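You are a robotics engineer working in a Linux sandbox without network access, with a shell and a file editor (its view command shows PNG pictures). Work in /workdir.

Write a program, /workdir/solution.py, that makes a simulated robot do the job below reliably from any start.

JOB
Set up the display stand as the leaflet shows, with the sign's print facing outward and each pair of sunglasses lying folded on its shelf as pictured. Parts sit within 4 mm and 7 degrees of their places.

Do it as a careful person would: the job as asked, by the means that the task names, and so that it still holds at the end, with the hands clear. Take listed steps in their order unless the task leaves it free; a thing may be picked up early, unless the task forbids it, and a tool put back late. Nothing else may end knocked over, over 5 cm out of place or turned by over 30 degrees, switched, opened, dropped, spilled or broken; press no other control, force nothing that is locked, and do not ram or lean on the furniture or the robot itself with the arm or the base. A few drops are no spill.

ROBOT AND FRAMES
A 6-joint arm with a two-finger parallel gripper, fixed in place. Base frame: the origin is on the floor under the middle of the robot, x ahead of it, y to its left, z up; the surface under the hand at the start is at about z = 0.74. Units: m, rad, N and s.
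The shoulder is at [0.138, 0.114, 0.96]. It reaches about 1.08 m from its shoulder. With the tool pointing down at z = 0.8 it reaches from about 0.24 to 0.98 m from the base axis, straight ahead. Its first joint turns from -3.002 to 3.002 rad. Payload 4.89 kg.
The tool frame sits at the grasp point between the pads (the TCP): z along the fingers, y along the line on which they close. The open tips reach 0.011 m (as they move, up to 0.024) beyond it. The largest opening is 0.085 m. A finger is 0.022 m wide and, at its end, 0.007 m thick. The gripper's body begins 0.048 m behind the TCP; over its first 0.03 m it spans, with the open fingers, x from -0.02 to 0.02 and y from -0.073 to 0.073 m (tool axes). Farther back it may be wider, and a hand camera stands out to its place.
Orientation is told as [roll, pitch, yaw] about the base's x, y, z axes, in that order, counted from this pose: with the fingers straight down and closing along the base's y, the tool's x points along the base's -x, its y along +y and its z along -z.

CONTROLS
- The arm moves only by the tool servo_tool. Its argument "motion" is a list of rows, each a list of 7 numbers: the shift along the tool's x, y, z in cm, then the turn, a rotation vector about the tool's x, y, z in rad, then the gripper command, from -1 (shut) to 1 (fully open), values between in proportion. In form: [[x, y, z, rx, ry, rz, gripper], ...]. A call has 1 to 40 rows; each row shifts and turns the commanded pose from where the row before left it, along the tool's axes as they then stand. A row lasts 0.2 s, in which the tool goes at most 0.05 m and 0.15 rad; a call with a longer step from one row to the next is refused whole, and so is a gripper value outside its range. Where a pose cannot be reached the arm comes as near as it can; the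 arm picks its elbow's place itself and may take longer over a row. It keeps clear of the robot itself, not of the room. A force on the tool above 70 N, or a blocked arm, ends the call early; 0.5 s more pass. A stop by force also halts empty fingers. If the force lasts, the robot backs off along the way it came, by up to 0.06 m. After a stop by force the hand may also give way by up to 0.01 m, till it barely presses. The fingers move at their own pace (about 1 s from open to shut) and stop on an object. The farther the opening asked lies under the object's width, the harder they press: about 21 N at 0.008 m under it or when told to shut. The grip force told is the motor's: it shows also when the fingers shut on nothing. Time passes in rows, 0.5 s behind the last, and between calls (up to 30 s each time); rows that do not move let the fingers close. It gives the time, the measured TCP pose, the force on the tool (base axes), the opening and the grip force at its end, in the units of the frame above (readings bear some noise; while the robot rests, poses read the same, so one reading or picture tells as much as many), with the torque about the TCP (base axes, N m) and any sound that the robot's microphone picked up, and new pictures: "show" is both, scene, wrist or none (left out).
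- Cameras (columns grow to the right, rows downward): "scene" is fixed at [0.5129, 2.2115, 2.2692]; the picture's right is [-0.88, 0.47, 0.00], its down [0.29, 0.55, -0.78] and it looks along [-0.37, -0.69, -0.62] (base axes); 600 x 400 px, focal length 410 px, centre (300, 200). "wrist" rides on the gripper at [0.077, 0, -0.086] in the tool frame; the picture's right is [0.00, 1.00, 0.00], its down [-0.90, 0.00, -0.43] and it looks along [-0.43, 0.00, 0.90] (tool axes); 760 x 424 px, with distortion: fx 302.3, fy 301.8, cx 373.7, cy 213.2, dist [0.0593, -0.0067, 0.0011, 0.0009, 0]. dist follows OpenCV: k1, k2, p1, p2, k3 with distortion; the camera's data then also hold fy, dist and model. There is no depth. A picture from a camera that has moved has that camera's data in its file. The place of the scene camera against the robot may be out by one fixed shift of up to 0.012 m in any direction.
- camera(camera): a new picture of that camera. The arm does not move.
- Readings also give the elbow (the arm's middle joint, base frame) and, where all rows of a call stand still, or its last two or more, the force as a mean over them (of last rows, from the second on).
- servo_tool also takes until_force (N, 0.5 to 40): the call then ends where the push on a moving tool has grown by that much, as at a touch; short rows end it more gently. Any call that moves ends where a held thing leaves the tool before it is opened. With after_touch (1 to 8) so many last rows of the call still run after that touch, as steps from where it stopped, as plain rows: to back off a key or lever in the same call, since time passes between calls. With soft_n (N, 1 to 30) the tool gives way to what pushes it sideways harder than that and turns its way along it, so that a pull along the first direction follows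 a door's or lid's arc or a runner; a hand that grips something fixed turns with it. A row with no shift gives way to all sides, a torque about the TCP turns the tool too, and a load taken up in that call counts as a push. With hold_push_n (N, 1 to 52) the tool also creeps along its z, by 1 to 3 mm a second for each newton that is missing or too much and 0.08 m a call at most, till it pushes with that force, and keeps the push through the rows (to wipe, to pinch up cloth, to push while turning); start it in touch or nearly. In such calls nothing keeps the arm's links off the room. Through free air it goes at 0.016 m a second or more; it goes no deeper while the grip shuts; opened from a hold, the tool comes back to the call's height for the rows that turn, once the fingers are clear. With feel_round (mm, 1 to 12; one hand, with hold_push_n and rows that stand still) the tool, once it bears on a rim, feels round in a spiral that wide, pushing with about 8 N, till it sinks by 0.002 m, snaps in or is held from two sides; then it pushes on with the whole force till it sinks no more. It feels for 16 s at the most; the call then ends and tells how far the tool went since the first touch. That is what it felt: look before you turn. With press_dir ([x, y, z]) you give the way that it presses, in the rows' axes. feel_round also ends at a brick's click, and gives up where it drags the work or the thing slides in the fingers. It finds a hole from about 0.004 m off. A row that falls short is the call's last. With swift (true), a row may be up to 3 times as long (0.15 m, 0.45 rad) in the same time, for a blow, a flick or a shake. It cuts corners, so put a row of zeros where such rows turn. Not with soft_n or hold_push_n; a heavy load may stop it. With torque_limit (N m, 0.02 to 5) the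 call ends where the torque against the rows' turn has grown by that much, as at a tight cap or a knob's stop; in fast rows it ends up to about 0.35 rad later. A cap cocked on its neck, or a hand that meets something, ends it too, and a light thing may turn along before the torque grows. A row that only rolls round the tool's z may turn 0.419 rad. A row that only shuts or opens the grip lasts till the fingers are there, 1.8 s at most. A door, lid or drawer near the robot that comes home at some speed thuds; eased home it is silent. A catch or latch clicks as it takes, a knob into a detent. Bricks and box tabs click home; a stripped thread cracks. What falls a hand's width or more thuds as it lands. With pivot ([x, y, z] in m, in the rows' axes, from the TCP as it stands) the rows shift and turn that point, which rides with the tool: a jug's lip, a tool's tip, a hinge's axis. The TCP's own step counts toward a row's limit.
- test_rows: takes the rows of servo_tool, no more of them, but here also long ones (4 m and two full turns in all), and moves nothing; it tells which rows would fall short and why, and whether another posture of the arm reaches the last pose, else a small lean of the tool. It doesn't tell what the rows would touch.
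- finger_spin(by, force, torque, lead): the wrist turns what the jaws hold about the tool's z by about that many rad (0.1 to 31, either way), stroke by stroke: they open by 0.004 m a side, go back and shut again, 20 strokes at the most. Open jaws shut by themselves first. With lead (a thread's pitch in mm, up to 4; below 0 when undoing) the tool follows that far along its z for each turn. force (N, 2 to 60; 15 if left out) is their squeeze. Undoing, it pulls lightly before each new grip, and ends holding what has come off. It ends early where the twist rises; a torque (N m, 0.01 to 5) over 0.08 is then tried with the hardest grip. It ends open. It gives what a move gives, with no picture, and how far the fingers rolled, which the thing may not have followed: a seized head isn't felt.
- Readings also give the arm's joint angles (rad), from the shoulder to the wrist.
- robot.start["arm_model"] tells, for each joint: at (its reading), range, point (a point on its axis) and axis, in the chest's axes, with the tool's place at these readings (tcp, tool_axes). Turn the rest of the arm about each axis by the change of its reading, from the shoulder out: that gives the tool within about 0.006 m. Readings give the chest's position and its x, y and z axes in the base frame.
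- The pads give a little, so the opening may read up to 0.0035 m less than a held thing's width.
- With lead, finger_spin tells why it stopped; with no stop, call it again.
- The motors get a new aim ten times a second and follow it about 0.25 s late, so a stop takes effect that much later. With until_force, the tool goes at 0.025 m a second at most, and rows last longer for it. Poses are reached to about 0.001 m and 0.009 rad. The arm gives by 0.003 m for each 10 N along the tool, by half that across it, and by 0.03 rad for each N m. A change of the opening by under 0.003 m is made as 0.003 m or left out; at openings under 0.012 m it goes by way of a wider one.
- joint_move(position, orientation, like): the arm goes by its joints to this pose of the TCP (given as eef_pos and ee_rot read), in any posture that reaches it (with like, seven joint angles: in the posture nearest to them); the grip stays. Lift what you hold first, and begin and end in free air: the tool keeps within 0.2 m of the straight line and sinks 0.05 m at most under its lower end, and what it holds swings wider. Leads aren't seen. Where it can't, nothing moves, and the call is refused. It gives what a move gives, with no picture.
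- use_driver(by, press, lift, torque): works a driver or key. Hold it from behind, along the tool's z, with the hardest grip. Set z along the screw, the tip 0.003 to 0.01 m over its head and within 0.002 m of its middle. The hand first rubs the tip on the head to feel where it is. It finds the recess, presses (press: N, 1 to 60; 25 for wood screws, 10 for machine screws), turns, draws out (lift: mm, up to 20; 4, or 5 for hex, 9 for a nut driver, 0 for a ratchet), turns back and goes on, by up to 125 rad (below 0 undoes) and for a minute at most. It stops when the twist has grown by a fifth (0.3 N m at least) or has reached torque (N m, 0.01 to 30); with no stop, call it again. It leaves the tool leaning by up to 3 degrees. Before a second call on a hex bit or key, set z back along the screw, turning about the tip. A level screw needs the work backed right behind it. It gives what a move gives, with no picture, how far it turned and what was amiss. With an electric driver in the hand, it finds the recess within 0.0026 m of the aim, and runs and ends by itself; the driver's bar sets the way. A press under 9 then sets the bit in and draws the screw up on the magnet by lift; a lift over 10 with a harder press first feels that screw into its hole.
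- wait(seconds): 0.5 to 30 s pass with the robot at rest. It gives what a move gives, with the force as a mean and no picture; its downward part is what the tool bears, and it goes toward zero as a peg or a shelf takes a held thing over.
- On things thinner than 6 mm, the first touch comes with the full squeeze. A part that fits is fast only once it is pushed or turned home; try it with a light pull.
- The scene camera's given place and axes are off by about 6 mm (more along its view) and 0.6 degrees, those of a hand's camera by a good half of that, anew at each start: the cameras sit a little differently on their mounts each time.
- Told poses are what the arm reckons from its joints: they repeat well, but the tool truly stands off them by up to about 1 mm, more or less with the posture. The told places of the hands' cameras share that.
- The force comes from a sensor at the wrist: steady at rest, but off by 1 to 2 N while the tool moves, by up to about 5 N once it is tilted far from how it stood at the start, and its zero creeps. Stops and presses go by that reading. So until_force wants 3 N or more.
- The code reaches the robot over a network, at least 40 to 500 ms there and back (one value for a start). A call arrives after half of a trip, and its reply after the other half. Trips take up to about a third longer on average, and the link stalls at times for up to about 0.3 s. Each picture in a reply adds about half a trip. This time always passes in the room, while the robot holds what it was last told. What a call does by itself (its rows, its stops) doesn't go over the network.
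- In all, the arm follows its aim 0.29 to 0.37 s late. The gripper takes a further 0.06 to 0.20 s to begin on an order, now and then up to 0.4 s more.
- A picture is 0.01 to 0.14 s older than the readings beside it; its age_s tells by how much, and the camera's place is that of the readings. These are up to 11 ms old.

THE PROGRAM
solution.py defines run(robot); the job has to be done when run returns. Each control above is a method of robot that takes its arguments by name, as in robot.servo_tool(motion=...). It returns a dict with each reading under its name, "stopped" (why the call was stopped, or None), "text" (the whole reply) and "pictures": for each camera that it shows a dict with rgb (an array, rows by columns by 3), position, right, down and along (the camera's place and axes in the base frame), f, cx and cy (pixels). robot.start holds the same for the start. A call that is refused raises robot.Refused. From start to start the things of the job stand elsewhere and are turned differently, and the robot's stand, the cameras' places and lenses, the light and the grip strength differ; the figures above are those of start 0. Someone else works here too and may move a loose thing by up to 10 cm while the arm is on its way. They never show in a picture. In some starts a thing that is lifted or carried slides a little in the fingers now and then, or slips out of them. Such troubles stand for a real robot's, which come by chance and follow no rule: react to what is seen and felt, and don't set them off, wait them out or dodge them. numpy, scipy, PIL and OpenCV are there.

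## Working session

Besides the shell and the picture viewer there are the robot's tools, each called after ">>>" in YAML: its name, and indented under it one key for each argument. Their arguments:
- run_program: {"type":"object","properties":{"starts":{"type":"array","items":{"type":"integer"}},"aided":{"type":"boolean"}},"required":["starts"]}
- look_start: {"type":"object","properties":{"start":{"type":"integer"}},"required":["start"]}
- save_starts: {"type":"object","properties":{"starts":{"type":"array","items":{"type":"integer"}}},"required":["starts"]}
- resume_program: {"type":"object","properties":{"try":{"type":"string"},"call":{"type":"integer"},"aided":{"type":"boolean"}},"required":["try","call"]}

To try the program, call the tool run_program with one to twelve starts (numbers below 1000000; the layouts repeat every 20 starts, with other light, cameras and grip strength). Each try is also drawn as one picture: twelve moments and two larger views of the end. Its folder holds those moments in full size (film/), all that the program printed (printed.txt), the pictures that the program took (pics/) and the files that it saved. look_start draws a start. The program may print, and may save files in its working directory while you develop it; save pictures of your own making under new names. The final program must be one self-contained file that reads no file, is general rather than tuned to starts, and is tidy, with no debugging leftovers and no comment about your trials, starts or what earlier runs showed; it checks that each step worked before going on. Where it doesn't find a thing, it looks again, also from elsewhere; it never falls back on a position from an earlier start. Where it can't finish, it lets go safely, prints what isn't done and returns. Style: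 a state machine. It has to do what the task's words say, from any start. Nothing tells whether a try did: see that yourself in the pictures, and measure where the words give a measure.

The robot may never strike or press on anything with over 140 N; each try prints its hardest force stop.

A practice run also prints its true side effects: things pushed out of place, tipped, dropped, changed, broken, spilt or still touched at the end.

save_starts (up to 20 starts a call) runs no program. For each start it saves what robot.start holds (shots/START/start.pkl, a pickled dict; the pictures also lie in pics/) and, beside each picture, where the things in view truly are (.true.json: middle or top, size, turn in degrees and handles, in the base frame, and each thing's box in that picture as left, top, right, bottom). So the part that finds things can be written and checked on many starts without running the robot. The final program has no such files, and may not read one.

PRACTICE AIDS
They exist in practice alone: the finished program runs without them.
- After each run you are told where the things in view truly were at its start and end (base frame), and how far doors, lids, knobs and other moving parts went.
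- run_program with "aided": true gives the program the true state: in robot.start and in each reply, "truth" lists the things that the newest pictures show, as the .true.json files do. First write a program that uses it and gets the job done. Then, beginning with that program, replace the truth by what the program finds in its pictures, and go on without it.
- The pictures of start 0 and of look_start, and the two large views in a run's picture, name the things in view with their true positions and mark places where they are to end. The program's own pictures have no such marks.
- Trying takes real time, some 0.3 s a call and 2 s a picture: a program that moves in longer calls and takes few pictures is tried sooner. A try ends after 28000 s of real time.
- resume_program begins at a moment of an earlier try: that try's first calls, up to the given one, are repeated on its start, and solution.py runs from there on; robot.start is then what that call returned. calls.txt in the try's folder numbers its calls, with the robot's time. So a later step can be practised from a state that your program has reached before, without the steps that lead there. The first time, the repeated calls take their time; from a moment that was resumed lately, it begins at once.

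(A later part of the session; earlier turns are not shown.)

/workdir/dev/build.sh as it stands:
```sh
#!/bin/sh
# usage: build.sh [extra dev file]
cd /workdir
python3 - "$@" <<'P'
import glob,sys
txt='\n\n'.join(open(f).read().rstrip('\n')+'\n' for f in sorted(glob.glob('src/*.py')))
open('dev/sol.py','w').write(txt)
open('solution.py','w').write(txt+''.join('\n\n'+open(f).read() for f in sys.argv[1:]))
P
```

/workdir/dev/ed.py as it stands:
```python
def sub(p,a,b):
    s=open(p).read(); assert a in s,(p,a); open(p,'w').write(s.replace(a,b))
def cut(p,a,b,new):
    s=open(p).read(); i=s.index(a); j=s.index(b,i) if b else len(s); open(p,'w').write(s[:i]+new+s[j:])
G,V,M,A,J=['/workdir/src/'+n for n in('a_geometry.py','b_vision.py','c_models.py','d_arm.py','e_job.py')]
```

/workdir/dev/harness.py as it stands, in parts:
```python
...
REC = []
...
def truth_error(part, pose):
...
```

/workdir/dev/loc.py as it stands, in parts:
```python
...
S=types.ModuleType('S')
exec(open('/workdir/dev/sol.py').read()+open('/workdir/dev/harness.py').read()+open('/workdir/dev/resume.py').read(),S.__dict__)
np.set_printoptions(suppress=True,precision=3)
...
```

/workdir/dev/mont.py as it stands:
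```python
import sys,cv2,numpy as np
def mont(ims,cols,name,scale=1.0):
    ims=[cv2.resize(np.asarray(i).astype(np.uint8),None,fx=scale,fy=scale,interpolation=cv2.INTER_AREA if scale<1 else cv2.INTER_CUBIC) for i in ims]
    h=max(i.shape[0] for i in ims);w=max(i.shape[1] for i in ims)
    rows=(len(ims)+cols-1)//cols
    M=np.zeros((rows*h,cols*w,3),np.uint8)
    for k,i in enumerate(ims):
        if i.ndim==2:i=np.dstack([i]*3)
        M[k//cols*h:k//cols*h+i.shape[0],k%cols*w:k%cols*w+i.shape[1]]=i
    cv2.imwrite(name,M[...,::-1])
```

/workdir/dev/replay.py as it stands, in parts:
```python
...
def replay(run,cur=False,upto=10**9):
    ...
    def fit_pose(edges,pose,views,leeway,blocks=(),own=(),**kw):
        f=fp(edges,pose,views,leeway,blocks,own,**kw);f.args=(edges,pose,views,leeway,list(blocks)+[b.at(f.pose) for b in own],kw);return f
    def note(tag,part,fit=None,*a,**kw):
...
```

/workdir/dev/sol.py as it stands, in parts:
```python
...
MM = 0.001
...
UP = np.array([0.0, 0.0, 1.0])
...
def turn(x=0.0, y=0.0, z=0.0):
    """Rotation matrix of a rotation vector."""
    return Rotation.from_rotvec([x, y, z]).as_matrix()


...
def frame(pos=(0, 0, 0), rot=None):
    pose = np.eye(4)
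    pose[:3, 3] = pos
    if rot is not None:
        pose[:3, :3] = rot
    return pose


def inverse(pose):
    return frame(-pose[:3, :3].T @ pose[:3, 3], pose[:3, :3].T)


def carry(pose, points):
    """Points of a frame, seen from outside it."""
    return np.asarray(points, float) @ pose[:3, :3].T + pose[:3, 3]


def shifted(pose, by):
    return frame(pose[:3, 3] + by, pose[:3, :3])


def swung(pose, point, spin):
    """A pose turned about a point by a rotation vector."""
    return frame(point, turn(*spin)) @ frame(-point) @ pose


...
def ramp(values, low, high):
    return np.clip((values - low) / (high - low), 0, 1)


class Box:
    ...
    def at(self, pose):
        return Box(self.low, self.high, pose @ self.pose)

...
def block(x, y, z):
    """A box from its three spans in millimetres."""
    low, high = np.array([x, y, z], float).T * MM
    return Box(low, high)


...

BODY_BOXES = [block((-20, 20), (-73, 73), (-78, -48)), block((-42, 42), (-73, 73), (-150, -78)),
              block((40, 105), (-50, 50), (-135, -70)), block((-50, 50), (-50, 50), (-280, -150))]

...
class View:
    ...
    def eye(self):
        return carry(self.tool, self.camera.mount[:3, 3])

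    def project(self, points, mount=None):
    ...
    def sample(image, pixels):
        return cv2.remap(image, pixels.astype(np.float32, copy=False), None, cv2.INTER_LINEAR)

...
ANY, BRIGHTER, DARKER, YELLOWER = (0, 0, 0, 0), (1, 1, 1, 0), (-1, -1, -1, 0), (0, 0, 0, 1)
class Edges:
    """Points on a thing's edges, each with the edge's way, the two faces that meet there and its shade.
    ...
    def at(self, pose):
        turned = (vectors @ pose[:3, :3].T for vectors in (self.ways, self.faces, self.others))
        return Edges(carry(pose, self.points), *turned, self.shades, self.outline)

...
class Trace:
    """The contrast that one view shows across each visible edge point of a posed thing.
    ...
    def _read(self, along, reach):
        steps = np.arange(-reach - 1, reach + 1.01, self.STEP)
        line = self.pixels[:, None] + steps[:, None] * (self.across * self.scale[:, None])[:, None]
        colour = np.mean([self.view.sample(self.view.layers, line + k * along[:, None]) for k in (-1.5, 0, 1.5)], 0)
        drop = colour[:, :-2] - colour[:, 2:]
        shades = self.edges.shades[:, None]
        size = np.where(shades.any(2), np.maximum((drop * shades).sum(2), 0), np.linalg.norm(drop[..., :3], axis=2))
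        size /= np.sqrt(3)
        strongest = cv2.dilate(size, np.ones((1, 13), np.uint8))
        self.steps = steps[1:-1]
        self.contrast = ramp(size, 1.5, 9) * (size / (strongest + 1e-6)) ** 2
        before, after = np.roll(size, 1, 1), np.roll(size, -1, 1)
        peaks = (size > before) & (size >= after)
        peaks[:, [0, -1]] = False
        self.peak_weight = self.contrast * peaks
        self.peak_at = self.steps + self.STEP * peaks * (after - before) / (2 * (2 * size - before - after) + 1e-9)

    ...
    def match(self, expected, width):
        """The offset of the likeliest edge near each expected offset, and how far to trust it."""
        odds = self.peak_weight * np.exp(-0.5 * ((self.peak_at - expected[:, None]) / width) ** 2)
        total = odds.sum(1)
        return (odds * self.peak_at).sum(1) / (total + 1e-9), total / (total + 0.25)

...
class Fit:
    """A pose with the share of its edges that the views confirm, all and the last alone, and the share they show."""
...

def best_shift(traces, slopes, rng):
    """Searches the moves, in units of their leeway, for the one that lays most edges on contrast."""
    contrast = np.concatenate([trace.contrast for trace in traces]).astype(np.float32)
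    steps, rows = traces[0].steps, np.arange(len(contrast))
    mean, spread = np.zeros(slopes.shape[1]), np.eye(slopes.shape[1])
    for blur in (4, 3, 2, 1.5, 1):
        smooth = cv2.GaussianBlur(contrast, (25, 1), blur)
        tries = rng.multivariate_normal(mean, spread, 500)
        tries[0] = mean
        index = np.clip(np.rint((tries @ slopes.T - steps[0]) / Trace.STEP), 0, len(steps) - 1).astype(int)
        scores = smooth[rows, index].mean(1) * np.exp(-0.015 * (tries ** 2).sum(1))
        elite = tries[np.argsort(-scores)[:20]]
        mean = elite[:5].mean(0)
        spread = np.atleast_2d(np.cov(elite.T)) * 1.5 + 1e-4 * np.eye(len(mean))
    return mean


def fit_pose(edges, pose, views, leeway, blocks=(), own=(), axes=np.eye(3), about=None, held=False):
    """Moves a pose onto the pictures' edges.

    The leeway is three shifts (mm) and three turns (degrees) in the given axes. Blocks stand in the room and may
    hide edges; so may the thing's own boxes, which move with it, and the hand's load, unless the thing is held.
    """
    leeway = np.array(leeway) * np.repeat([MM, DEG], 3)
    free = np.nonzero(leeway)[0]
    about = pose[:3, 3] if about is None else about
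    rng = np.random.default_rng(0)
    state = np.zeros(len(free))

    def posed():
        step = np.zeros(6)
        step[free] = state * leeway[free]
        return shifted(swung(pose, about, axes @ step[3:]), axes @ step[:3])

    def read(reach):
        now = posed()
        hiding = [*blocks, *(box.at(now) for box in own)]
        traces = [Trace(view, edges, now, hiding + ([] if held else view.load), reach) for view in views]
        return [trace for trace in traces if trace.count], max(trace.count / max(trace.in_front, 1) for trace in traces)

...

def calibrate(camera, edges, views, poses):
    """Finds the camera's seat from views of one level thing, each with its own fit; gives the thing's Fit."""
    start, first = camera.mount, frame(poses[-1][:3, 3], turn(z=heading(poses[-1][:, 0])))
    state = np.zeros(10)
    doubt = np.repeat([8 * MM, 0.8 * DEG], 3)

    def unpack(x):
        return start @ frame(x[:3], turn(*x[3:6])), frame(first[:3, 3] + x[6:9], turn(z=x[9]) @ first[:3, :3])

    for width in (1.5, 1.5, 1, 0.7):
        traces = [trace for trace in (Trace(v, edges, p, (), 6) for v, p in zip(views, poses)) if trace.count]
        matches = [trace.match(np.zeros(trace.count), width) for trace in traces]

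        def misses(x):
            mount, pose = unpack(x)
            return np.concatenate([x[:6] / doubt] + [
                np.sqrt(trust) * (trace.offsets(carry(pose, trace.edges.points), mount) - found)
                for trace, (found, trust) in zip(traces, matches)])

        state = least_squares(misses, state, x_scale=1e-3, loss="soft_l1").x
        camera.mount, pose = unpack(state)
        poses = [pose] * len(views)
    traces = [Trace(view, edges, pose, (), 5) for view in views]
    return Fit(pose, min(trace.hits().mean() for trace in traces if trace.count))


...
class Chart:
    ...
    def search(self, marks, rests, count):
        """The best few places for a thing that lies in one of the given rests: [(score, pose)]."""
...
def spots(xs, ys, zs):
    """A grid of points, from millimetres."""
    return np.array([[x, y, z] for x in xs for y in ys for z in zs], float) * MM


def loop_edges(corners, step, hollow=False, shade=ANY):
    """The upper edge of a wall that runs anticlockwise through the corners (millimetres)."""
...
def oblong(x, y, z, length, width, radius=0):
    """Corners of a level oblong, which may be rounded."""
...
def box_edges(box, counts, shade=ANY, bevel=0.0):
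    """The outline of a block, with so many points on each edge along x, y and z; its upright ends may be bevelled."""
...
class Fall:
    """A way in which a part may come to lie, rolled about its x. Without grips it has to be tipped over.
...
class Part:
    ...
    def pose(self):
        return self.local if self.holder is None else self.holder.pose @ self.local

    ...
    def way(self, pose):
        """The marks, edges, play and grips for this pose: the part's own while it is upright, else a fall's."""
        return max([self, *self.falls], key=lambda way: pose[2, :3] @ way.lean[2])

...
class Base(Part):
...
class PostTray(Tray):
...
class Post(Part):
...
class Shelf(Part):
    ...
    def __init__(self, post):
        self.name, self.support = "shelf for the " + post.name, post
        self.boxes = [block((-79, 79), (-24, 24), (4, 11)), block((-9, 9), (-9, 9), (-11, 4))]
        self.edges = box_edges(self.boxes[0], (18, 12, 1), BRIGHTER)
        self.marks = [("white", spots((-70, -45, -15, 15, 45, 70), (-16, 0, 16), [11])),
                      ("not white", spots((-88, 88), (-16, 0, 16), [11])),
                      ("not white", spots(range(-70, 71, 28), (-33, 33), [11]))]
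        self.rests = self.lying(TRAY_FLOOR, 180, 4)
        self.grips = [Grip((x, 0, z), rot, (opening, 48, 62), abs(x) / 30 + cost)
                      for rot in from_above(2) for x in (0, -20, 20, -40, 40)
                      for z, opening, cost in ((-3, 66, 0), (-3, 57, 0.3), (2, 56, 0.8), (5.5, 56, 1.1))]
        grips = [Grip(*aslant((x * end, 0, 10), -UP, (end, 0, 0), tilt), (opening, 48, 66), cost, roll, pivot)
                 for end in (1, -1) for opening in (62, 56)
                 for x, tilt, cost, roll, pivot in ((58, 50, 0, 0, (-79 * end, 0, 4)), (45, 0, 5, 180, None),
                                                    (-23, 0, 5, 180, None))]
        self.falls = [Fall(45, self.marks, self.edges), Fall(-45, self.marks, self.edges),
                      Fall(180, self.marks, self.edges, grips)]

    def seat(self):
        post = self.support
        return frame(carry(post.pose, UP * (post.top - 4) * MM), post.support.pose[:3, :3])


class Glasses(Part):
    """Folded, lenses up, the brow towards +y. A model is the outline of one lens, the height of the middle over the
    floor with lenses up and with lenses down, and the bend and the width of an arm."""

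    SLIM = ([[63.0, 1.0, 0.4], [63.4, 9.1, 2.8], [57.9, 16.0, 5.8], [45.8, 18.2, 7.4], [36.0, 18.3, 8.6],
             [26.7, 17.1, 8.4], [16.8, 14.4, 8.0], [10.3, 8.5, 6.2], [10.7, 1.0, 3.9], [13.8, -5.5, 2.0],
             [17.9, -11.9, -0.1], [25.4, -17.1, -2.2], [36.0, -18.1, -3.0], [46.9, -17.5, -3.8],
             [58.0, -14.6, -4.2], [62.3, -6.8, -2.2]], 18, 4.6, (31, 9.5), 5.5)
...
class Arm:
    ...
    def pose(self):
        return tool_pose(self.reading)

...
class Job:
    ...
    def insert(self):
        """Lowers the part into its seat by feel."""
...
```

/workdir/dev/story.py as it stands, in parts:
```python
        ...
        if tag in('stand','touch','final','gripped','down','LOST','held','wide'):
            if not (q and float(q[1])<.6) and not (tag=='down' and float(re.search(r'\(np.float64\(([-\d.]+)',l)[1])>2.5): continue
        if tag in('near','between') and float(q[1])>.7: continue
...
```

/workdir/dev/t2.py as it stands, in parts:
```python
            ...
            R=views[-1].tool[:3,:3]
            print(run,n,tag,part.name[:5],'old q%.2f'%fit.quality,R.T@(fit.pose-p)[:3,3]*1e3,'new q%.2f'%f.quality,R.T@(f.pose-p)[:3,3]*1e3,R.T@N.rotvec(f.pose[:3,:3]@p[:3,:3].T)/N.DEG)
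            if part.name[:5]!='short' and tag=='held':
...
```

View /workdir/dev/a.png

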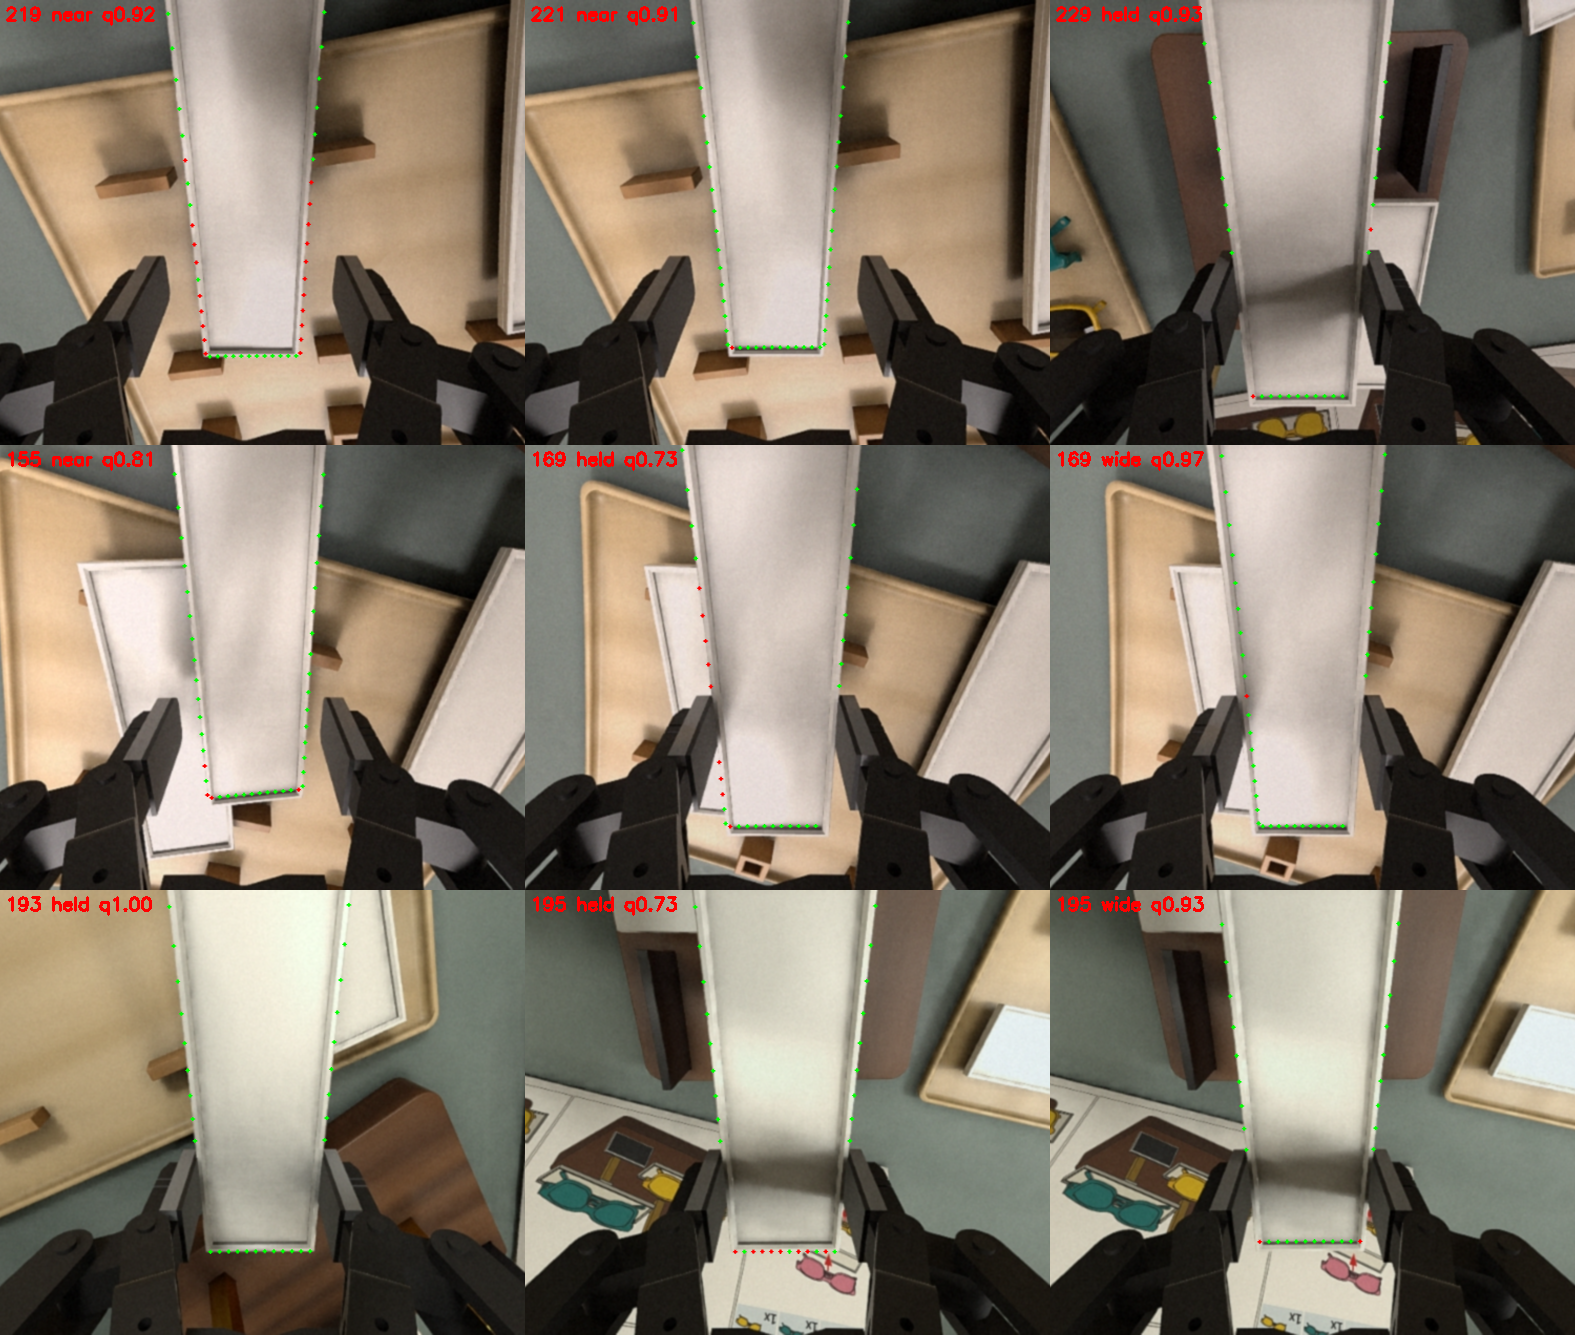

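```bash
cd /workdir && cat > dev/t_rim.py <<'E'
from replay import *
import re,glob,collections
D=collections.defaultdict(list)
for f in glob.glob('runs/01[4-9]*/log.txt')+glob.glob('runs/02*/log.txt'):
    L=open(f).read().split('\n')
    for l,nx in zip(L,L[1:]):
        if l[4:8]=='down' and nx[4:9]=='stand':
            k='shelf' if 'sh-' in l else 'post' if ' po' in l else 'sign' if 'sign' in l else 'glasses'
            D[k].append((float(re.search(r'float64\(([-\d.]+)',l)[1]),'True' in l))
for k,v in D.items(): print(k,' '.join('%.1f%s'%(a,'' if b else '*') for a,b in sorted(v)))
for run in ('016_start11','016_start18','023_start15'):
    S,job,cap=replay(run,False,170)
    for n,tag,part,fit in cap:
        if tag in('near','held') and 'shelf' in part.name and fit.quality>.9:
            v=fit.args[2][-1];eye=S.carry(S.inverse(fit.pose),v.eye)*1000;sg=-np.sign(eye[0])
            xs=np.arange(66,84,.25)
            pr=np.mean([v.sample(v.img.mean(2),v.project(S.carry(fit.pose,S.spots(sg*xs,[y],[11])))[None])[0] for y in range(-14,15,2)],0)
            d=np.gradient(pr);i=(d*(xs<76)).argmin();j=(d*(xs<79)*(xs>xs[i])).argmax();k=(d*(xs>xs[j])).argmin()
            slope=(77+abs(eye[0]))/(eye[2]-11)
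            if tag=='held' or n%2: print(run,n,tag,'slope %.2f foot %.2f (%.0f) inner %.2f (%.0f) outer %.2f (%.0f) depth %.1f'%(slope,xs[i],d[i]*4,xs[j],d[j]*4,xs[k],d[k]*4,(xs[j]-xs[i])/slope))
E
python3 dev/t_rim.py | head -44
```

```text
post -0.9 -0.9 -0.8 -0.7 -0.7 -0.7 -0.5 -0.4 -0.4 -0.4 -0.3 -0.3 -0.3 -0.3 -0.3 -0.3 -0.3 -0.3 -0.3 -0.3 -0.3 -0.3 -0.2 -0.2 -0.2 -0.2 -0.2 -0.2 -0.2 -0.2 -0.1 -0.1 -0.1 -0.1 -0.1 -0.1 -0.1 0.0 -0.0 -0.0 0.0 0.0 0.1 0.1 0.1 0.2 0.3 0.3
sign -0.7 -0.4 0.2 0.3 0.3 0.3 0.4 0.4 0.5 0.5 0.5 0.5 0.5 0.5 0.6 0.6
shelf -5.9* -3.4* -3.3* -3.1* -2.8 -2.4 -1.8 -1.4 -1.3 -1.3 -1.2 -0.7 -0.7 -0.7 -0.7 -0.6 -0.5 -0.5 -0.3 -0.3 -0.2 -0.1 -0.1 -0.1 -0.0 0.0 0.1 0.2 0.3 0.3 0.4 0.5 0.5 0.6 0.7 0.8 0.8 0.9 0.9 1.0 1.0 1.2 1.3 1.5 1.5 1.6 1.6 1.7 2.1 5.0
glasses -4.7 -3.9* -2.5 -2.5 -2.1 -2.0 -2.0 -1.9 -1.9 -1.8 -1.7 -1.7 -1.6 -1.5 -1.5 -1.3 -1.3 -1.3 -1.1 -1.0 -1.0 -0.9 -0.9 -0.8 -0.8 -0.8 -0.7 -0.7 -0.6 -0.6 -0.5 -0.4 -0.4 -0.3 -0.3 -0.2 -0.2 -0.1 0.2 0.3 0.3 0.4 1.2
016_start11 117 near slope 1.27 foot 73.00 (-51) inner 76.75 (36) outer 79.25 (-41) depth 3.0
016_start11 119 near slope 1.31 foot 72.25 (-64) inner 77.00 (48) outer 79.00 (-57) depth 3.6
016_start11 127 held slope 1.65 foot 71.75 (-74) inner 74.50 (58) outer 81.25 (-163) depth 1.7
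016_start11 135 near slope 1.26 foot 73.00 (-50) inner 77.25 (32) outer 80.00 (-37) depth 3.4
016_start11 143 held slope 1.56 foot 71.75 (-76) inner 76.75 (55) outer 78.75 (-33) depth 3.2
016_start11 153 near slope 1.27 foot 73.75 (-57) inner 76.00 (30) outer 80.75 (-36) depth 1.8
016_start11 161 held slope 1.60 foot 71.75 (-65) inner 74.00 (49) outer 83.75 (-200) depth 1.4
016_start11 163 held slope 1.62 foot 71.00 (-60) inner 74.00 (61) outer 83.50 (-220) depth 1.9
016_start18 124 held slope 1.58 foot 71.75 (-75) inner 74.25 (60) outer 78.75 (-61) depth 1.6
016_start18 140 held slope 1.57 foot 71.75 (-82) inner 74.25 (59) outer 78.75 (-54) depth 1.6
016_start18 142 held slope 1.57 foot 71.75 (-67) inner 74.25 (61) outer 78.75 (-52) depth 1.6
016_start18 158 held slope 1.56 foot 71.50 (-79) inner 74.25 (63) outer 79.00 (-54) depth 1.8
023_start15 140 held slope 1.63 foot 71.75 (-80) inner 74.50 (61) outer 83.50 (-175) depth 1.7
023_start15 142 held slope 1.64 foot 71.50 (-82) inner 74.50 (88) outer 83.50 (-156) depth 1.8
023_start15 159 held slope 1.64 foot 74.00 (-0) inner 76.00 (0) outer 82.75 (-232) depth 1.2
```

```bash
cd /workdir && python3 - <<'E'
import sys; sys.path.insert(0,'dev')
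from ed import *
sub(M,'''        self.edges = box_edges(self.boxes[0], (18, 12, 1), BRIGHTER)
        self.marks''','''        self.edges = outline = box_edges(self.boxes[0], (18, 9, 1), BRIGHTER)
        for end in (1, -1):
            rim_foot = spots([77 * end], np.linspace(-19, 19, 12), [7.8])
            self.edges += Edges(rim_foot, (0, 1, 0), (-end, 0, -0.6), -UP, DARKER)
        self.mouth = loop_edges(oblong(0, 0, 11, 12.6, 12.6), 3 * MM, True, BRIGHTER).at(frame(rot=turn(x=np.pi)))
        self.marks''')
sub(M,'''        self.falls = [Fall(45, self.marks, self.edges), Fall(-45, self.marks, self.edges),
                      Fall(180, self.marks, self.edges, grips)]
''','''        self.falls = [Fall(45, self.marks, outline), Fall(-45, self.marks, outline),
                      Fall(180, self.marks, outline + self.mouth, grips)]
''')
sub(M,'''        return frame(carry(post.pose, UP * (post.top - 4) * MM), post.support.pose[:3, :3])
''','''        return frame(carry(post.pose, UP * (post.top - 4) * MM), post.support.pose[:3, :3])

    def corrected(self, pose, views):
        """The pose, or the plate turned over in its place, by whether the socket's mouth shows on top."""
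        down, up = sorted((pose, pose @ frame(UP * 15 * MM, turn(x=np.pi))), key=lambda way: way[2, 2])
        hits = [trace.hits() for trace in (Trace(view, self.mouth, down, (), 5) for view in views) if trace.count]
        if sum(map(len, hits)) < 12:
            return pose
        return down if np.concatenate(hits).mean() > 0.4 else up
''')
sub(G,'''BODY_BOXES = [block((-20, 20), (-73, 73), (-78, -48)), block((-42, 42), (-73, 73), (-150, -78)),
''','''BODY_BOXES = [block((-20, 20), (-73, 73), (-96, -48)), block((-42, 42), (-46, 46), (-150, -78)),
''')
E
dev/build.sh; python3 dev/loc.py 023_start12_130 023_start12_172 023_start12_200 023_start4_125 023_start4_206 023_start4_237 017_start1_289 017_start1_331 023_start4_293 017_start1_373
cat > dev/t_shelf.py <<'E'
"""re-fits the recorded shelf fits of runs with the current model"""
from replay import *
import types,re
N=types.ModuleType('N');exec(open('/workdir/dev/sol.py').read(),N.__dict__)
b=N.Base();sh=N.Shelf(N.Post(b,N.PostTray(),'short',50))
for run in sys.argv[1:]:
    S,job,cap=replay(run,False,250);print(run)
    for n,tag,part,fit in cap:
        if 'shelf' in part.name and tag in('found','near','between','held','wide','placed'):
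            e,p,views,l,bl,kw=fit.args;S.REC[:]=job.arm.robot.robot.REC[:n]
            f=N.fit_pose(sh.edges,p,views,l,bl,**kw);c=sh.corrected(f.pose,views)
            a,b_=S.truth_error(part,fit.pose),S.truth_error(part,f.pose)
            x=[float(re.search(r'E\[ *([-\d.]+)',s)[1]) if s else 0 for s in(a,b_)]
            if max(map(abs,x))>1.6 or f.quality<.75 or c[2,2]<0: print('  ',n,tag,'old q%.2f'%fit.quality,a,'| new q%.2f'%f.quality,b_,'FLIP' if c[2,2]<0 else '')
    del S,job,cap
E
python3 dev/t_shelf.py 023_start4 023_start12 023_start15 016_start11 016_start18
```

```text
023_start12_130 shelf for the short post 2s  sh-short  q0.90 s1.00 at [ 0.49  -0.232  0.781] yaw 162.8 E[-0.2  0.5 -1.6] -0 t180 merit 0.77 slant 175
    plan 2.5 (0, np.float64(0.062), 'tilt 49') 0.0s
023_start12_172 shelf for the medium post 2s  sh-medium q0.92 s1.00 at [ 0.641 -0.119  0.761] yaw 24.9 E[ 1.1 -0.5  0.3] -0 t12 merit 0.74 slant 13
    plan 2.9 (None, np.float64(0.056), 'tilt 13') 0.7s
023_start12_200 shelf for the medium post 2s  sh-medium q0.95 s1.00 at [ 0.622 -0.271  0.78 ] yaw 128.5 E[ 0.2 -0.2  1. ] 0 t0 merit 0.72 slant 5
    plan 0.1 (None, np.float64(0.066), 'tilt 5') 0.0s
023_start4_125 shelf for the short post 1s  sh-short  q1.00 s1.00 at [ 0.647 -0.109  0.757] yaw 43.5 E[0.1 0.3 1. ] -0 t0 merit 0.87 slant 0
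    plan 4.1 (None, np.float64(0.066), 'tilt 0') 0.7s
023_start4_206 shelf for the medium post 1s  sh-medium q0.99 s1.00 at [ 0.663 -0.11   0.757] yaw 36.4 E[0.1 0.4 0.9] 0 t0 merit 0.92 slant 0
    plan 0.9 (None, np.float64(0.066), 'tilt 0') 0.2s
023_start4_237 shelf for the medium post 3s NOT FOUND
017_start1_289 shelf for the short post 1s  sh-short  q0.98 s1.00 at [ 0.635 -0.059  0.757] yaw 43.9 E[0.4 0.3 0.8] -0 t0 merit 0.87 slant 0
    plan 6.5 (None, np.float64(0.056), 'tilt 0') 0.6s
017_start1_331 shelf for the tall post 1s  sh-tall p q0.90 s1.00 at [ 0.677 -0.199  0.756] yaw -15.6 E[-1.   1.3  0.2] 0 t12 merit 0.80 slant 12
    plan 1.0 (None, np.float64(0.056), 'tilt 12') 0.2s
023_start4_293 yellow sunglasses 3s  yellow su q0.92 s0.70 at [ 0.558 -0.42   0.744] yaw 50.2 E[0.1 1.2 0.2] 0 t161 merit 0.67 slant 161
    plan 24.1 (161, np.float64(0.058), 'tilt 0') 0.1s
017_start1_373 yellow sunglasses 2s  yellow su q0.99 s0.70 at [ 0.588 -0.413  0.744] yaw -113.1 E[-0.8  1.   0.3] -0 t161 merit 0.72 slant 155
    plan 15.0 (161, np.float64(0.058), 'tilt 6') 0.1s
023_start4
   138 near old q0.96  E[ 1.6 -0.7 -0.8] -1 t0 | new q0.73  E[ 1.5  0.4 -0.7] -0 t0 
   140 near old q0.78  E[ 1.8  0.4 -0.3] -0 t0 | new q0.75  E[ 1.6  0.4 -0.7] -0 t0 
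   142 between old q0.61  E[ 2.5 -0.2 -0.3] -10 t0 | new q0.61  E[ 2.2 -0.3 -0.6] -10 t0 
   149 between old q0.64  E[ 4.   0.9 -2.8] -10 t16 | new q0.72  E[ 3.6  0.8 -2.9] -10 t16 
   153 near old q0.95  E[ 0.6  0.7 -0.8] -0 t7 | new q0.66  E[ 0.8  1.4 -0.8] 0 t7 
   155 near old q0.81  E[-4.7  0.7 -0.3] 0 t7 | new q0.84  E[ 0.6  0.7 -0.2] 0 t7 
   160 near old q0.70  E[-3.7  1.8 -1.6] 1 t7 | new q0.79  E[ 0.3  1.  -0.2] 0 t7 
   162 near old q0.75  E[-5.4  0.9  0.1] 0 t7 | new q0.77  E[ 0.3  0.9 -0.1] 0 t7 
   164 between old q0.78  E[-5.   0.8 -0.2] 0 t7 | new q0.64  E[-5.1  0.8 -0.2] 0 t7 
   169 held old q0.73  E[-5.4 -0.8  0. ] 0 t7 | new q0.53  E[-5.3 -0.8  0. ] 0 t7 
   169 wide old q0.97  E[ 3.6  1.1 -8.2] 0 t7 | new q0.76  E[-1.2  0.4 -4.3] 0 t7 
   171 held old q0.66  E[  4.2   2.5 -10. ] -0 t1 | new q0.54  E[ 4.2  2.5 -9.9] -0 t1 
   171 wide old q0.94  E[-5.5  0.3 -0.3] -0 t1 | new q0.67  E[-5.5  0.3 -0.3] -0 t1 
   182 near old q0.39  E[  3.6 -45.6   4. ] -17 t0 | new q0.41  E[  5.5 -44.5   5.7] -15 t0 
   221 near old q0.91  E[-6.4  0.5  0.3] 0 t0 | new q0.94  E[-0.9  0.5  0.5] 0 t0 
   223 between old q0.92  E[-6.3  0.6  0. ] 0 t0 | new q0.75  E[-6.3  0.6  0. ] 0 t0 
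   227 held old q0.85  E[-6.4  0.7  0.2] 0 t0 | new q0.56  E[-6.4  0.7  0.2] 0 t0 
   229 held old q0.93  E[-5.8  0.1  0.5] -1 t1 | new q0.61  E[-5.9  0.1  0.5] -1 t1 
   237 placed old q0.06  E[-17.1  -1.1  -0.3] -7 t58 | new q0.02  E[-17.1  -1.9  -0.3] -6 t58 
023_start12
   127 held old q0.77  E[0.4 1.5 4.6] -0 t0 | new q0.62  E[0.5 1.5 5. ] -0 t0 
   140 found old q0.87  E[  0.    0.5 -14.5] -0 t180 | new q0.83  E[  0.    0.5 -14.5] -0 t180 FLIP
   143 near old q0.97  E[ -1.8  -2.2 -16.4] -0 t180 | new q0.68  E[  0.1   0.1 -15.1] -0 t180 FLIP
   145 near old q0.81  E[ -0.1   0.1 -15.1] -0 t180 | new q0.68  E[ -0.    0.1 -15.1] -0 t180 FLIP
   147 between old q0.88  E[ -0.2   0.1 -15.1] -0 t180 | new q0.71  E[ -0.2   0.1 -15.1] -0 t180 FLIP
   151 held old q1.00  E[ -1.   -0.2 -15.3] -0 t180 | new q0.69  E[ -1.   -0.2 -15.3] -0 t180 FLIP
   153 held old q1.00  E[ -1.2  -0.3 -14.9] 0 t180 | new q0.69  E[ -1.2  -0.3 -14.9] 0 t180 FLIP
   158 placed old q1.00  E[  0.2  -0.2 -14.4] 0 t180 | new q1.00  E[  0.2  -0.2 -14.5] 0 t180 FLIP
   195 wide old q0.93  E[-5.6  0.5  0.2] -0 t1 | new q0.87  E[-0.8  0.6  0.4] -0 t1 
   200 placed old q0.19  E[-40.6 -26.4  50.6] 19 t0 | new q0.20  E[-40.8 -23.4  49.8] 19 t0 
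023_start15
   114 near old q0.76  E[-8.5  0.3  0.3] -0 t0 | new q0.66  E[-8.7  0.2  0. ] 0 t0 
   116 near old q0.71  E[-8.7  0.3  0.5] 0 t0 | new q0.66  E[-8.8  0.1 -0.6] 0 t0 
   118 between old q0.78  E[-8.6  0.2  0.3] 0 t0 | new q0.65  E[-8.7  0.1 -0.4] 0 t0 
   122 held old q0.88  E[-9.   0.1  0. ] 0 t0 | new q0.66  E[-9.   0.1  0. ] 0 t0 
   124 held old q0.61  E[-9.4  0.9  3.5] 1 t2 | new q0.69  E[-9.5  0.9  3.5] 1 t2 
   152 near old q0.84  E[-7.5 -0.2  0.3] 0 t0 | new q0.71  E[-7.4 -0.2  0.3] 0 t0 
   154 between old q0.79  E[-8.9 -0.1  0.7] 0 t0 | new q0.68  E[-8.9 -0.1  0.5] 0 t0 
   159 held old q0.90  E[-8.8  0.2  0.3] -0 t0 | new q0.65  E[-8.8  0.2  0.3] -0 t0 
   161 held old q0.34  E[-8.1  0.6  1.6] 0 t1 | new q0.57  E[-7.6  0.8  2.2] 0 t1 
016_start11
016_start18
```

```bash
cd /workdir && awk '($1>=111 && $1<=166) || ($1<30 && /sh-/)' runs/023_start15/log.txt | cut -c1-150; sed -i 's/f.args=(edges,pose,views,leeway/f.args=(edges,pose,list(views),leeway/' dev/replay.py; SC=1.05 CROP=130,630,0,424 COLS=3 python3 dev/replay.py 023_start15 114:near 116:near 122:held 124:held 150:near 152:near 159:held 161:held 161:wide
```

```text
 27 found      sh-short  q0.94 s1.00 at [ 0.5299 -0.1414  0.7566] yaw 47.3 E[0.4 0.5 0.6] 0 t0 merit 0.90 slant 0
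 27 found      sh-medium q0.93 s1.00 at [ 0.591  -0.1979  0.7565] yaw 47.1 E[0.1 0.1 0.5] 0 t0 merit 0.89 slant 0
 27 found      sh-tall p q0.93 s1.00 at [ 0.6524 -0.2546  0.7562] yaw 47.0 E[-0.2 -0.7  0.2] -0 t0 merit 0.88 slant 0
111 stand      base     q0.95 s0.46 d[0.3 0.  0.3] r[0.  0.  0.1] E[-0.3 -0.4  0.1] 0 t0 
111 placed     sign     q0.97 s0.60 d[-0.  -0.7  0.3] r[-0.1  0.2  0.1] E[0.2 0.2 0.4] 0 t0 
111 plan       sh-short  None 0.4
114 near       sh-short  q0.76 s0.82 d[-5.9 -6.6 -0.3] r[ 0.   0.  -0.3] E[-8.5  0.3  0.3] -0 t0 
116 near       sh-short  q0.71 s1.00 d[-0.1 -0.2  0.1] r[-0.  -0.   0.1] E[-8.7  0.3  0.5] 0 t0 
118 between    sh-short  q0.78 s1.00 d[ 0.1  0.1 -0.1] r[-0.  0.  0.] E[-8.6  0.2  0.3] 0 t0 
119 gripped    sh-short  (0.0481, 33.2, [0.0, 0.4, 0.9])
122 held       sh-short  q0.88 s0.67 d[-0.4  0.1  0.6] r[ 0.1 -0.7 -0.3] E[-9.   0.1  0. ] 0 t0 
124 held       sh-short  q0.61 s0.82 d[-0.2  1.   3.4] r[-0.6 -1.2 -0.7] E[-9.4  0.9  3.5] 1 t2 
124   wide     sh-short  q1.00 s0.79 d[-10.    0.2   6.6] r[-0.2  1.1  0. ] E[ 0.4 -0.   0. ] 0 t2 
124 stand      base     q0.92 s0.15 d[ 0.7  0.3 -0.6] r[0.  0.  0.1] E[-0.   0.4 -0.5] 0 t0 
126 down       sh-short  (np.float64(0.1), [-0.1, 0.5, 1.1], True)
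129 stand      base     q0.95 s0.44 d[-0.8 -0.1  0.1] r[ 0.   0.  -0.4] E[-0.4 -0.3 -0.5] 0 t0 
129 placed     sh-short  q1.00 s1.00 d[ 0.4 -0.  -0.2] r[0.  0.1 0.2] E[-0.4  0.2 -0.3] 0 t0 
129 plan       sh-medium None 0.3
132 near       sh-medium q0.88 s0.82 d[-0.1  0.  -0.6] r[ 0.   0.  -0.1] E[ 0.   0.1 -0.1] 0 t0 
134 near       sh-medium q0.95 s1.00 d[ 0.1  0.  -0.2] r[-0.  -0.   0.2] E[ 0.1  0.1 -0.3] 0 t0 
136 between    sh-medium q0.96 s1.00 d[ 0.  0. -0.] r[ 0. -0.  0.] E[ 0.2  0.1 -0.3] 0 t0 
137 gripped    sh-medium (0.0481, 33.4, [0.4, 0.1, 0.2])
140 held       sh-medium q1.00 s0.70 d[-0.1  0.1  0.2] r[-0.3 -0.3  0. ] E[ 0.2  0.2 -0.9] 0 t0 
142 held       sh-medium q1.00 s0.70 d[-0.1  0.3  0. ] r[-0.2 -0.2  0.1] E[ 0.4  0.2 -0.3] -0 t0 
142 stand      base     q0.91 s0.19 d[ 0.2 -0.1  0.2] r[0.  0.  0.1] E[-0.2 -0.2 -0.3] 0 t0 
144 down       sh-medium (np.float64(0.8), [0.1, 0.5, 0.8], True)
147 stand      base     q0.85 s0.29 d[-0.3  0.1 -0.1] r[0.  0.  0.1] E[-0.5 -0.3 -0.4] 0 t0 
147 placed     sh-medium q1.00 s1.00 d[ 0.6 -0.2  0.4] r[-0.  -0.3 -0.3] E[-0.7  0.1 -0.6] -0 t0 
147 plan       sh-tall p None 0.3
150 near       sh-tall p q0.88 s0.82 d[-0.3 -0.  -0.4] r[ 0.  0. -0.] E[-0.4 -0.5 -0.2] -0 t0 
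152 near       sh-tall p q0.84 s1.00 d[-5.  -5.   0.5] r[0.  0.  0.2] E[-7.5 -0.2  0.3] 0 t0 
154 between    sh-tall p q0.79 s1.00 d[-1.  -0.9  0.3] r[-0. -0.  0.] E[-8.9 -0.1  0.7] 0 t0 
156 gripped    sh-tall p (0.0481, 33.0, [0.1, 0.3, 0.4])
159 held       sh-tall p q0.90 s0.70 d[-0.4  0.2  0.7] r[-0.1 -0.3  0.1] E[-8.8  0.2  0.3] -0 t0 
161 held       sh-tall p q0.34 s0.78 d[-0.2  0.6  2.6] r[-0.2 -0.9 -0.5] E[-8.1  0.6  1.6] 0 t1 
161   wide     sh-tall p q0.86 s0.60 d[-9.4  0.2  4.3] r[-0.1  0.3 -0. ] E[ 1.   0.1 -0.2] -0 t1 
161 stand      base     q0.87 s0.19 d[ 0.5 -0.7  0.2] r[ 0.   0.  -0.2] E[ 0.3 -0.4 -0.2] 0 t0 
163 down       sh-tall p (np.float64(0.9), [-0.3, 0.2, 1.1], True)
166 stand      base     q0.84 s0.23 d[-0.   0.2  0.3] r[0. 0. 0.] E[ 0.1 -0.3  0.1] 0 t0 
166 placed     sh-tall p q1.00 s1.00 d[-0.9 -0.3  0.6] r[ 0.1 -0.2  0.2] E[ 0.3 -0.4 -0.1] 0 t0 
166 plan       yellow su None 0.3
```

View /workdir/dev/a.png

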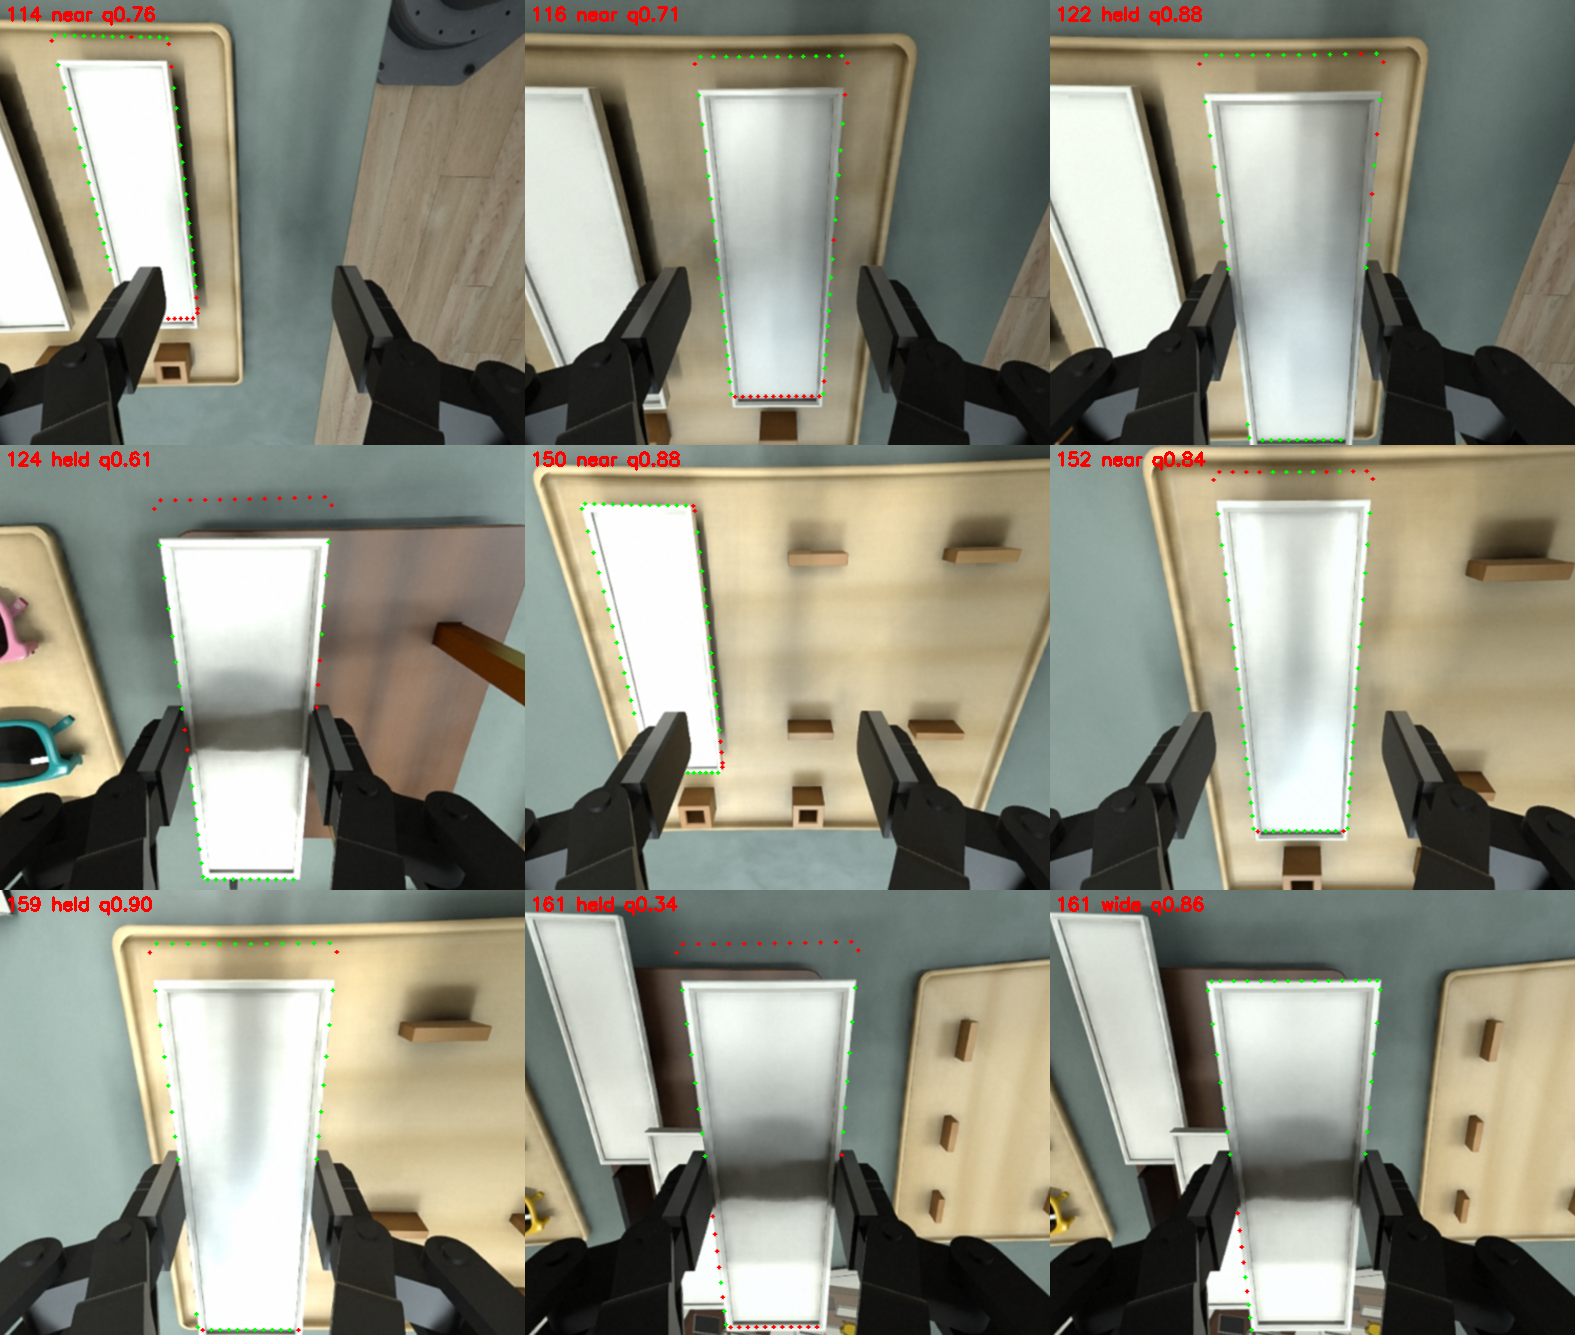

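```bash
cd /workdir; python3 - <<'E'
import sys; sys.path.insert(0,'dev')
from ed import *
sub(V,'''        self.contrast = ramp(size, 1.5, 9) * (size / (strongest + 1e-6)) ** 2
''','')
sub(V,'''        self.peak_weight = self.contrast * peaks
''','''        self.peak_weight = ramp(size, 1.5, 9) * (size / (strongest + 1e-6)) ** 2 * peaks
        self.peak_rank = self.peak_weight * (0.7 + 0.3 * ramp(size, 9, 30))
''')
cut(V,'def best_shift(','def fit_pose(','''def best_shift(traces, slopes, rng):
    """Searches the moves, in units of their leeway, for the one that lays most edges on peaks of contrast."""
    peaks = np.concatenate([trace.peak_rank for trace in traces]).astype(np.float32)
    steps, rows = traces[0].steps, np.arange(len(peaks))
    mean, spread = np.zeros(slopes.shape[1]), np.eye(slopes.shape[1])
    for blur in (5, 4, 3, 2, 1.5):
        smooth = np.max([np.roll(peaks, k, 1) * np.float32(np.exp(-0.5 * (k / blur) ** 2)) for k in range(-10, 11)], 0)
        tries = rng.multivariate_normal(mean, spread, 500)
        tries[0] = mean
        index = np.clip(np.rint((tries @ slopes.T - steps[0]) / Trace.STEP), 0, len(steps) - 1).astype(int)
        scores = smooth[rows, index].mean(1) * np.exp(-0.015 * (tries ** 2).sum(1))
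        elite = tries[np.argsort(-scores)[:20]]
        mean = elite[:5].mean(0)
        spread = np.atleast_2d(np.cov(elite.T)) * 1.5 + 1e-4 * np.eye(len(mean))
    return mean


''')
cut(V,'''    rng = np.random.default_rng(0)
    state = np.zeros(len(free))
''','def calibrate(','''
    def posed(state):
        step = np.zeros(6)
        step[free] = state * leeway[free]
        return shifted(swung(pose, about, axes @ step[3:]), axes @ step[:3])

    def read(state, reach):
        """The traces, how they shift with each free move, and the share of the edges that the best view shows."""
        now = posed(state)
        hiding = [*blocks, *(box.at(now) for box in own)]
        traces = [Trace(view, edges, now, hiding + ([] if held else view.load), reach) for view in views]
        shown = max(trace.count / max(trace.in_front, 1) for trace in traces)
        traces = [trace for trace in traces if trace.count]
        slopes = [trace.slopes([axes[:, i] if i < 3 else np.cross(axes[:, i - 3], trace.points - about)
                                for i in free]) * leeway[free] for trace in traces]
        return traces if sum(trace.count for trace in traces) >= 12 else [], slopes, shown

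    def settle(state):
        for widths, reach in (((2, 1.5, 1, 1), 8), ((1, 0.8, 0.7, 0.7), 5), ((), 5)):
            traces, slopes, shown = read(state, reach)
            if not traces:
                return Fit(pose)
            every, step = np.concatenate(slopes), np.zeros(len(free))
            for width in widths:
                found, trust = np.concatenate([trace.match(s @ step, width) for trace, s in zip(traces, slopes)], 1)
                weighted = every.T * trust * min(1, 40 / len(every))
                stiffness = weighted @ every / 0.25 + np.eye(len(free))
                step = np.linalg.solve(stiffness, weighted @ found / 0.25 - state)
            state = state + step
        hits = [trace.hits() for trace in traces]
        return Fit(posed(state), np.concatenate(hits).mean(), hits[-1].mean() * (traces[-1].view is views[-1]), shown)

    start = np.zeros(len(free))
    traces, slopes, _ = read(start, 30)
    if not traces:
        return Fit(pose)
    near, far = settle(start), settle(best_shift(traces, np.concatenate(slopes), np.random.default_rng(0)))
    return far if far.quality > near.quality else near


''')
E
dev/build.sh
cat > dev/t_bench.py <<'E'
"""re-fits the recorded fits of aided runs with the current code; prints error statistics old vs new"""
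from replay import *
import types,re,collections,time
N=types.ModuleType('N');exec(open('/workdir/dev/sol.py').read(),N.__dict__)
b=N.Base();sh=N.Shelf(N.Post(b,N.PostTray(),'short',50))
D=collections.defaultdict(list)
def err(s):
    m=re.search(r'E\[([^\]]*)\] (\S+) t(\d+)',s)
    return None if not m or int(m[3])>30 else np.abs([float(x) for x in m[1].split()]).max()
for run in sys.argv[1:]:
    S,job,cap=replay(run,False,300);RR=job.arm.robot.robot.REC;t=time.time()
    for n,tag,part,fit in cap:
        kind=type(part).__name__
        if tag in('base?','wide') or 'Tray' in kind: continue
        e,p,views,l,bl,kw=fit.args;S.REC[:]=RR[:n]
        f=N.fit_pose(sh.edges if kind=='Shelf' and p[2,2]>.9 else e,p,views,l,bl,**kw)
        a,c,z=(S.truth_error(part,x) for x in(fit.pose,f.pose,p));ea,ec=err(a),err(c)
        if ea is None or err(z)>max(5,3*l[0]): continue
        D[kind,tag].append((ea,ec,fit.quality,f.quality))
        if ec>2.3 and f.quality>.5 or ec>ea+.8: print(run,n,tag,part.name[:9],'start %.1f old q%.2f'%(err(z),fit.quality),a,'| new q%.2f'%f.quality,c)
    del S,job,cap,RR
for k,v in sorted(D.items()):
    v=np.array(v);print(k,len(v),'err %.2f -> %.2f  max %.1f -> %.1f  q %.2f -> %.2f  qmin %.2f -> %.2f'%(*v[:,:2].mean(0),*v[:,:2].max(0),*v[:,2:].mean(0),*v[:,2:].min(0)))
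E
time python3 dev/t_bench.py 023_start4 023_start12 023_start15 016_start11 016_start18 017_start1
```

```text
Still running in the background as job /tmp/bash_jobs.1000/23d08eb3d5d9 (pid 7382).
```

```bash
cd /workdir; J=/tmp/bash_jobs.1000/23d08eb3d5d9; ls $J; cat $J/rc 2>/dev/null; cat $J/stdout; tail -5 $J/stderr; ps aux | grep t_bench | head -3; free -m
```

```text
pid
rc
stderr
stdout
waiter
137
bash: line 440:  7388 Killed                     python3 dev/t_bench.py 023_start4 023_start12 023_start15 016_start11 016_start18 017_start1

real	31m24.909s
user	3m27.227s
sys	5m23.612s
agent     7532  0.0  0.0   4320  2652 ?        S    14:16   0:00 grep t_bench
               total        used        free      shared  buff/cache   available
Mem:            3984         261        3820          13          54        3723
Swap:              0           0           0
```

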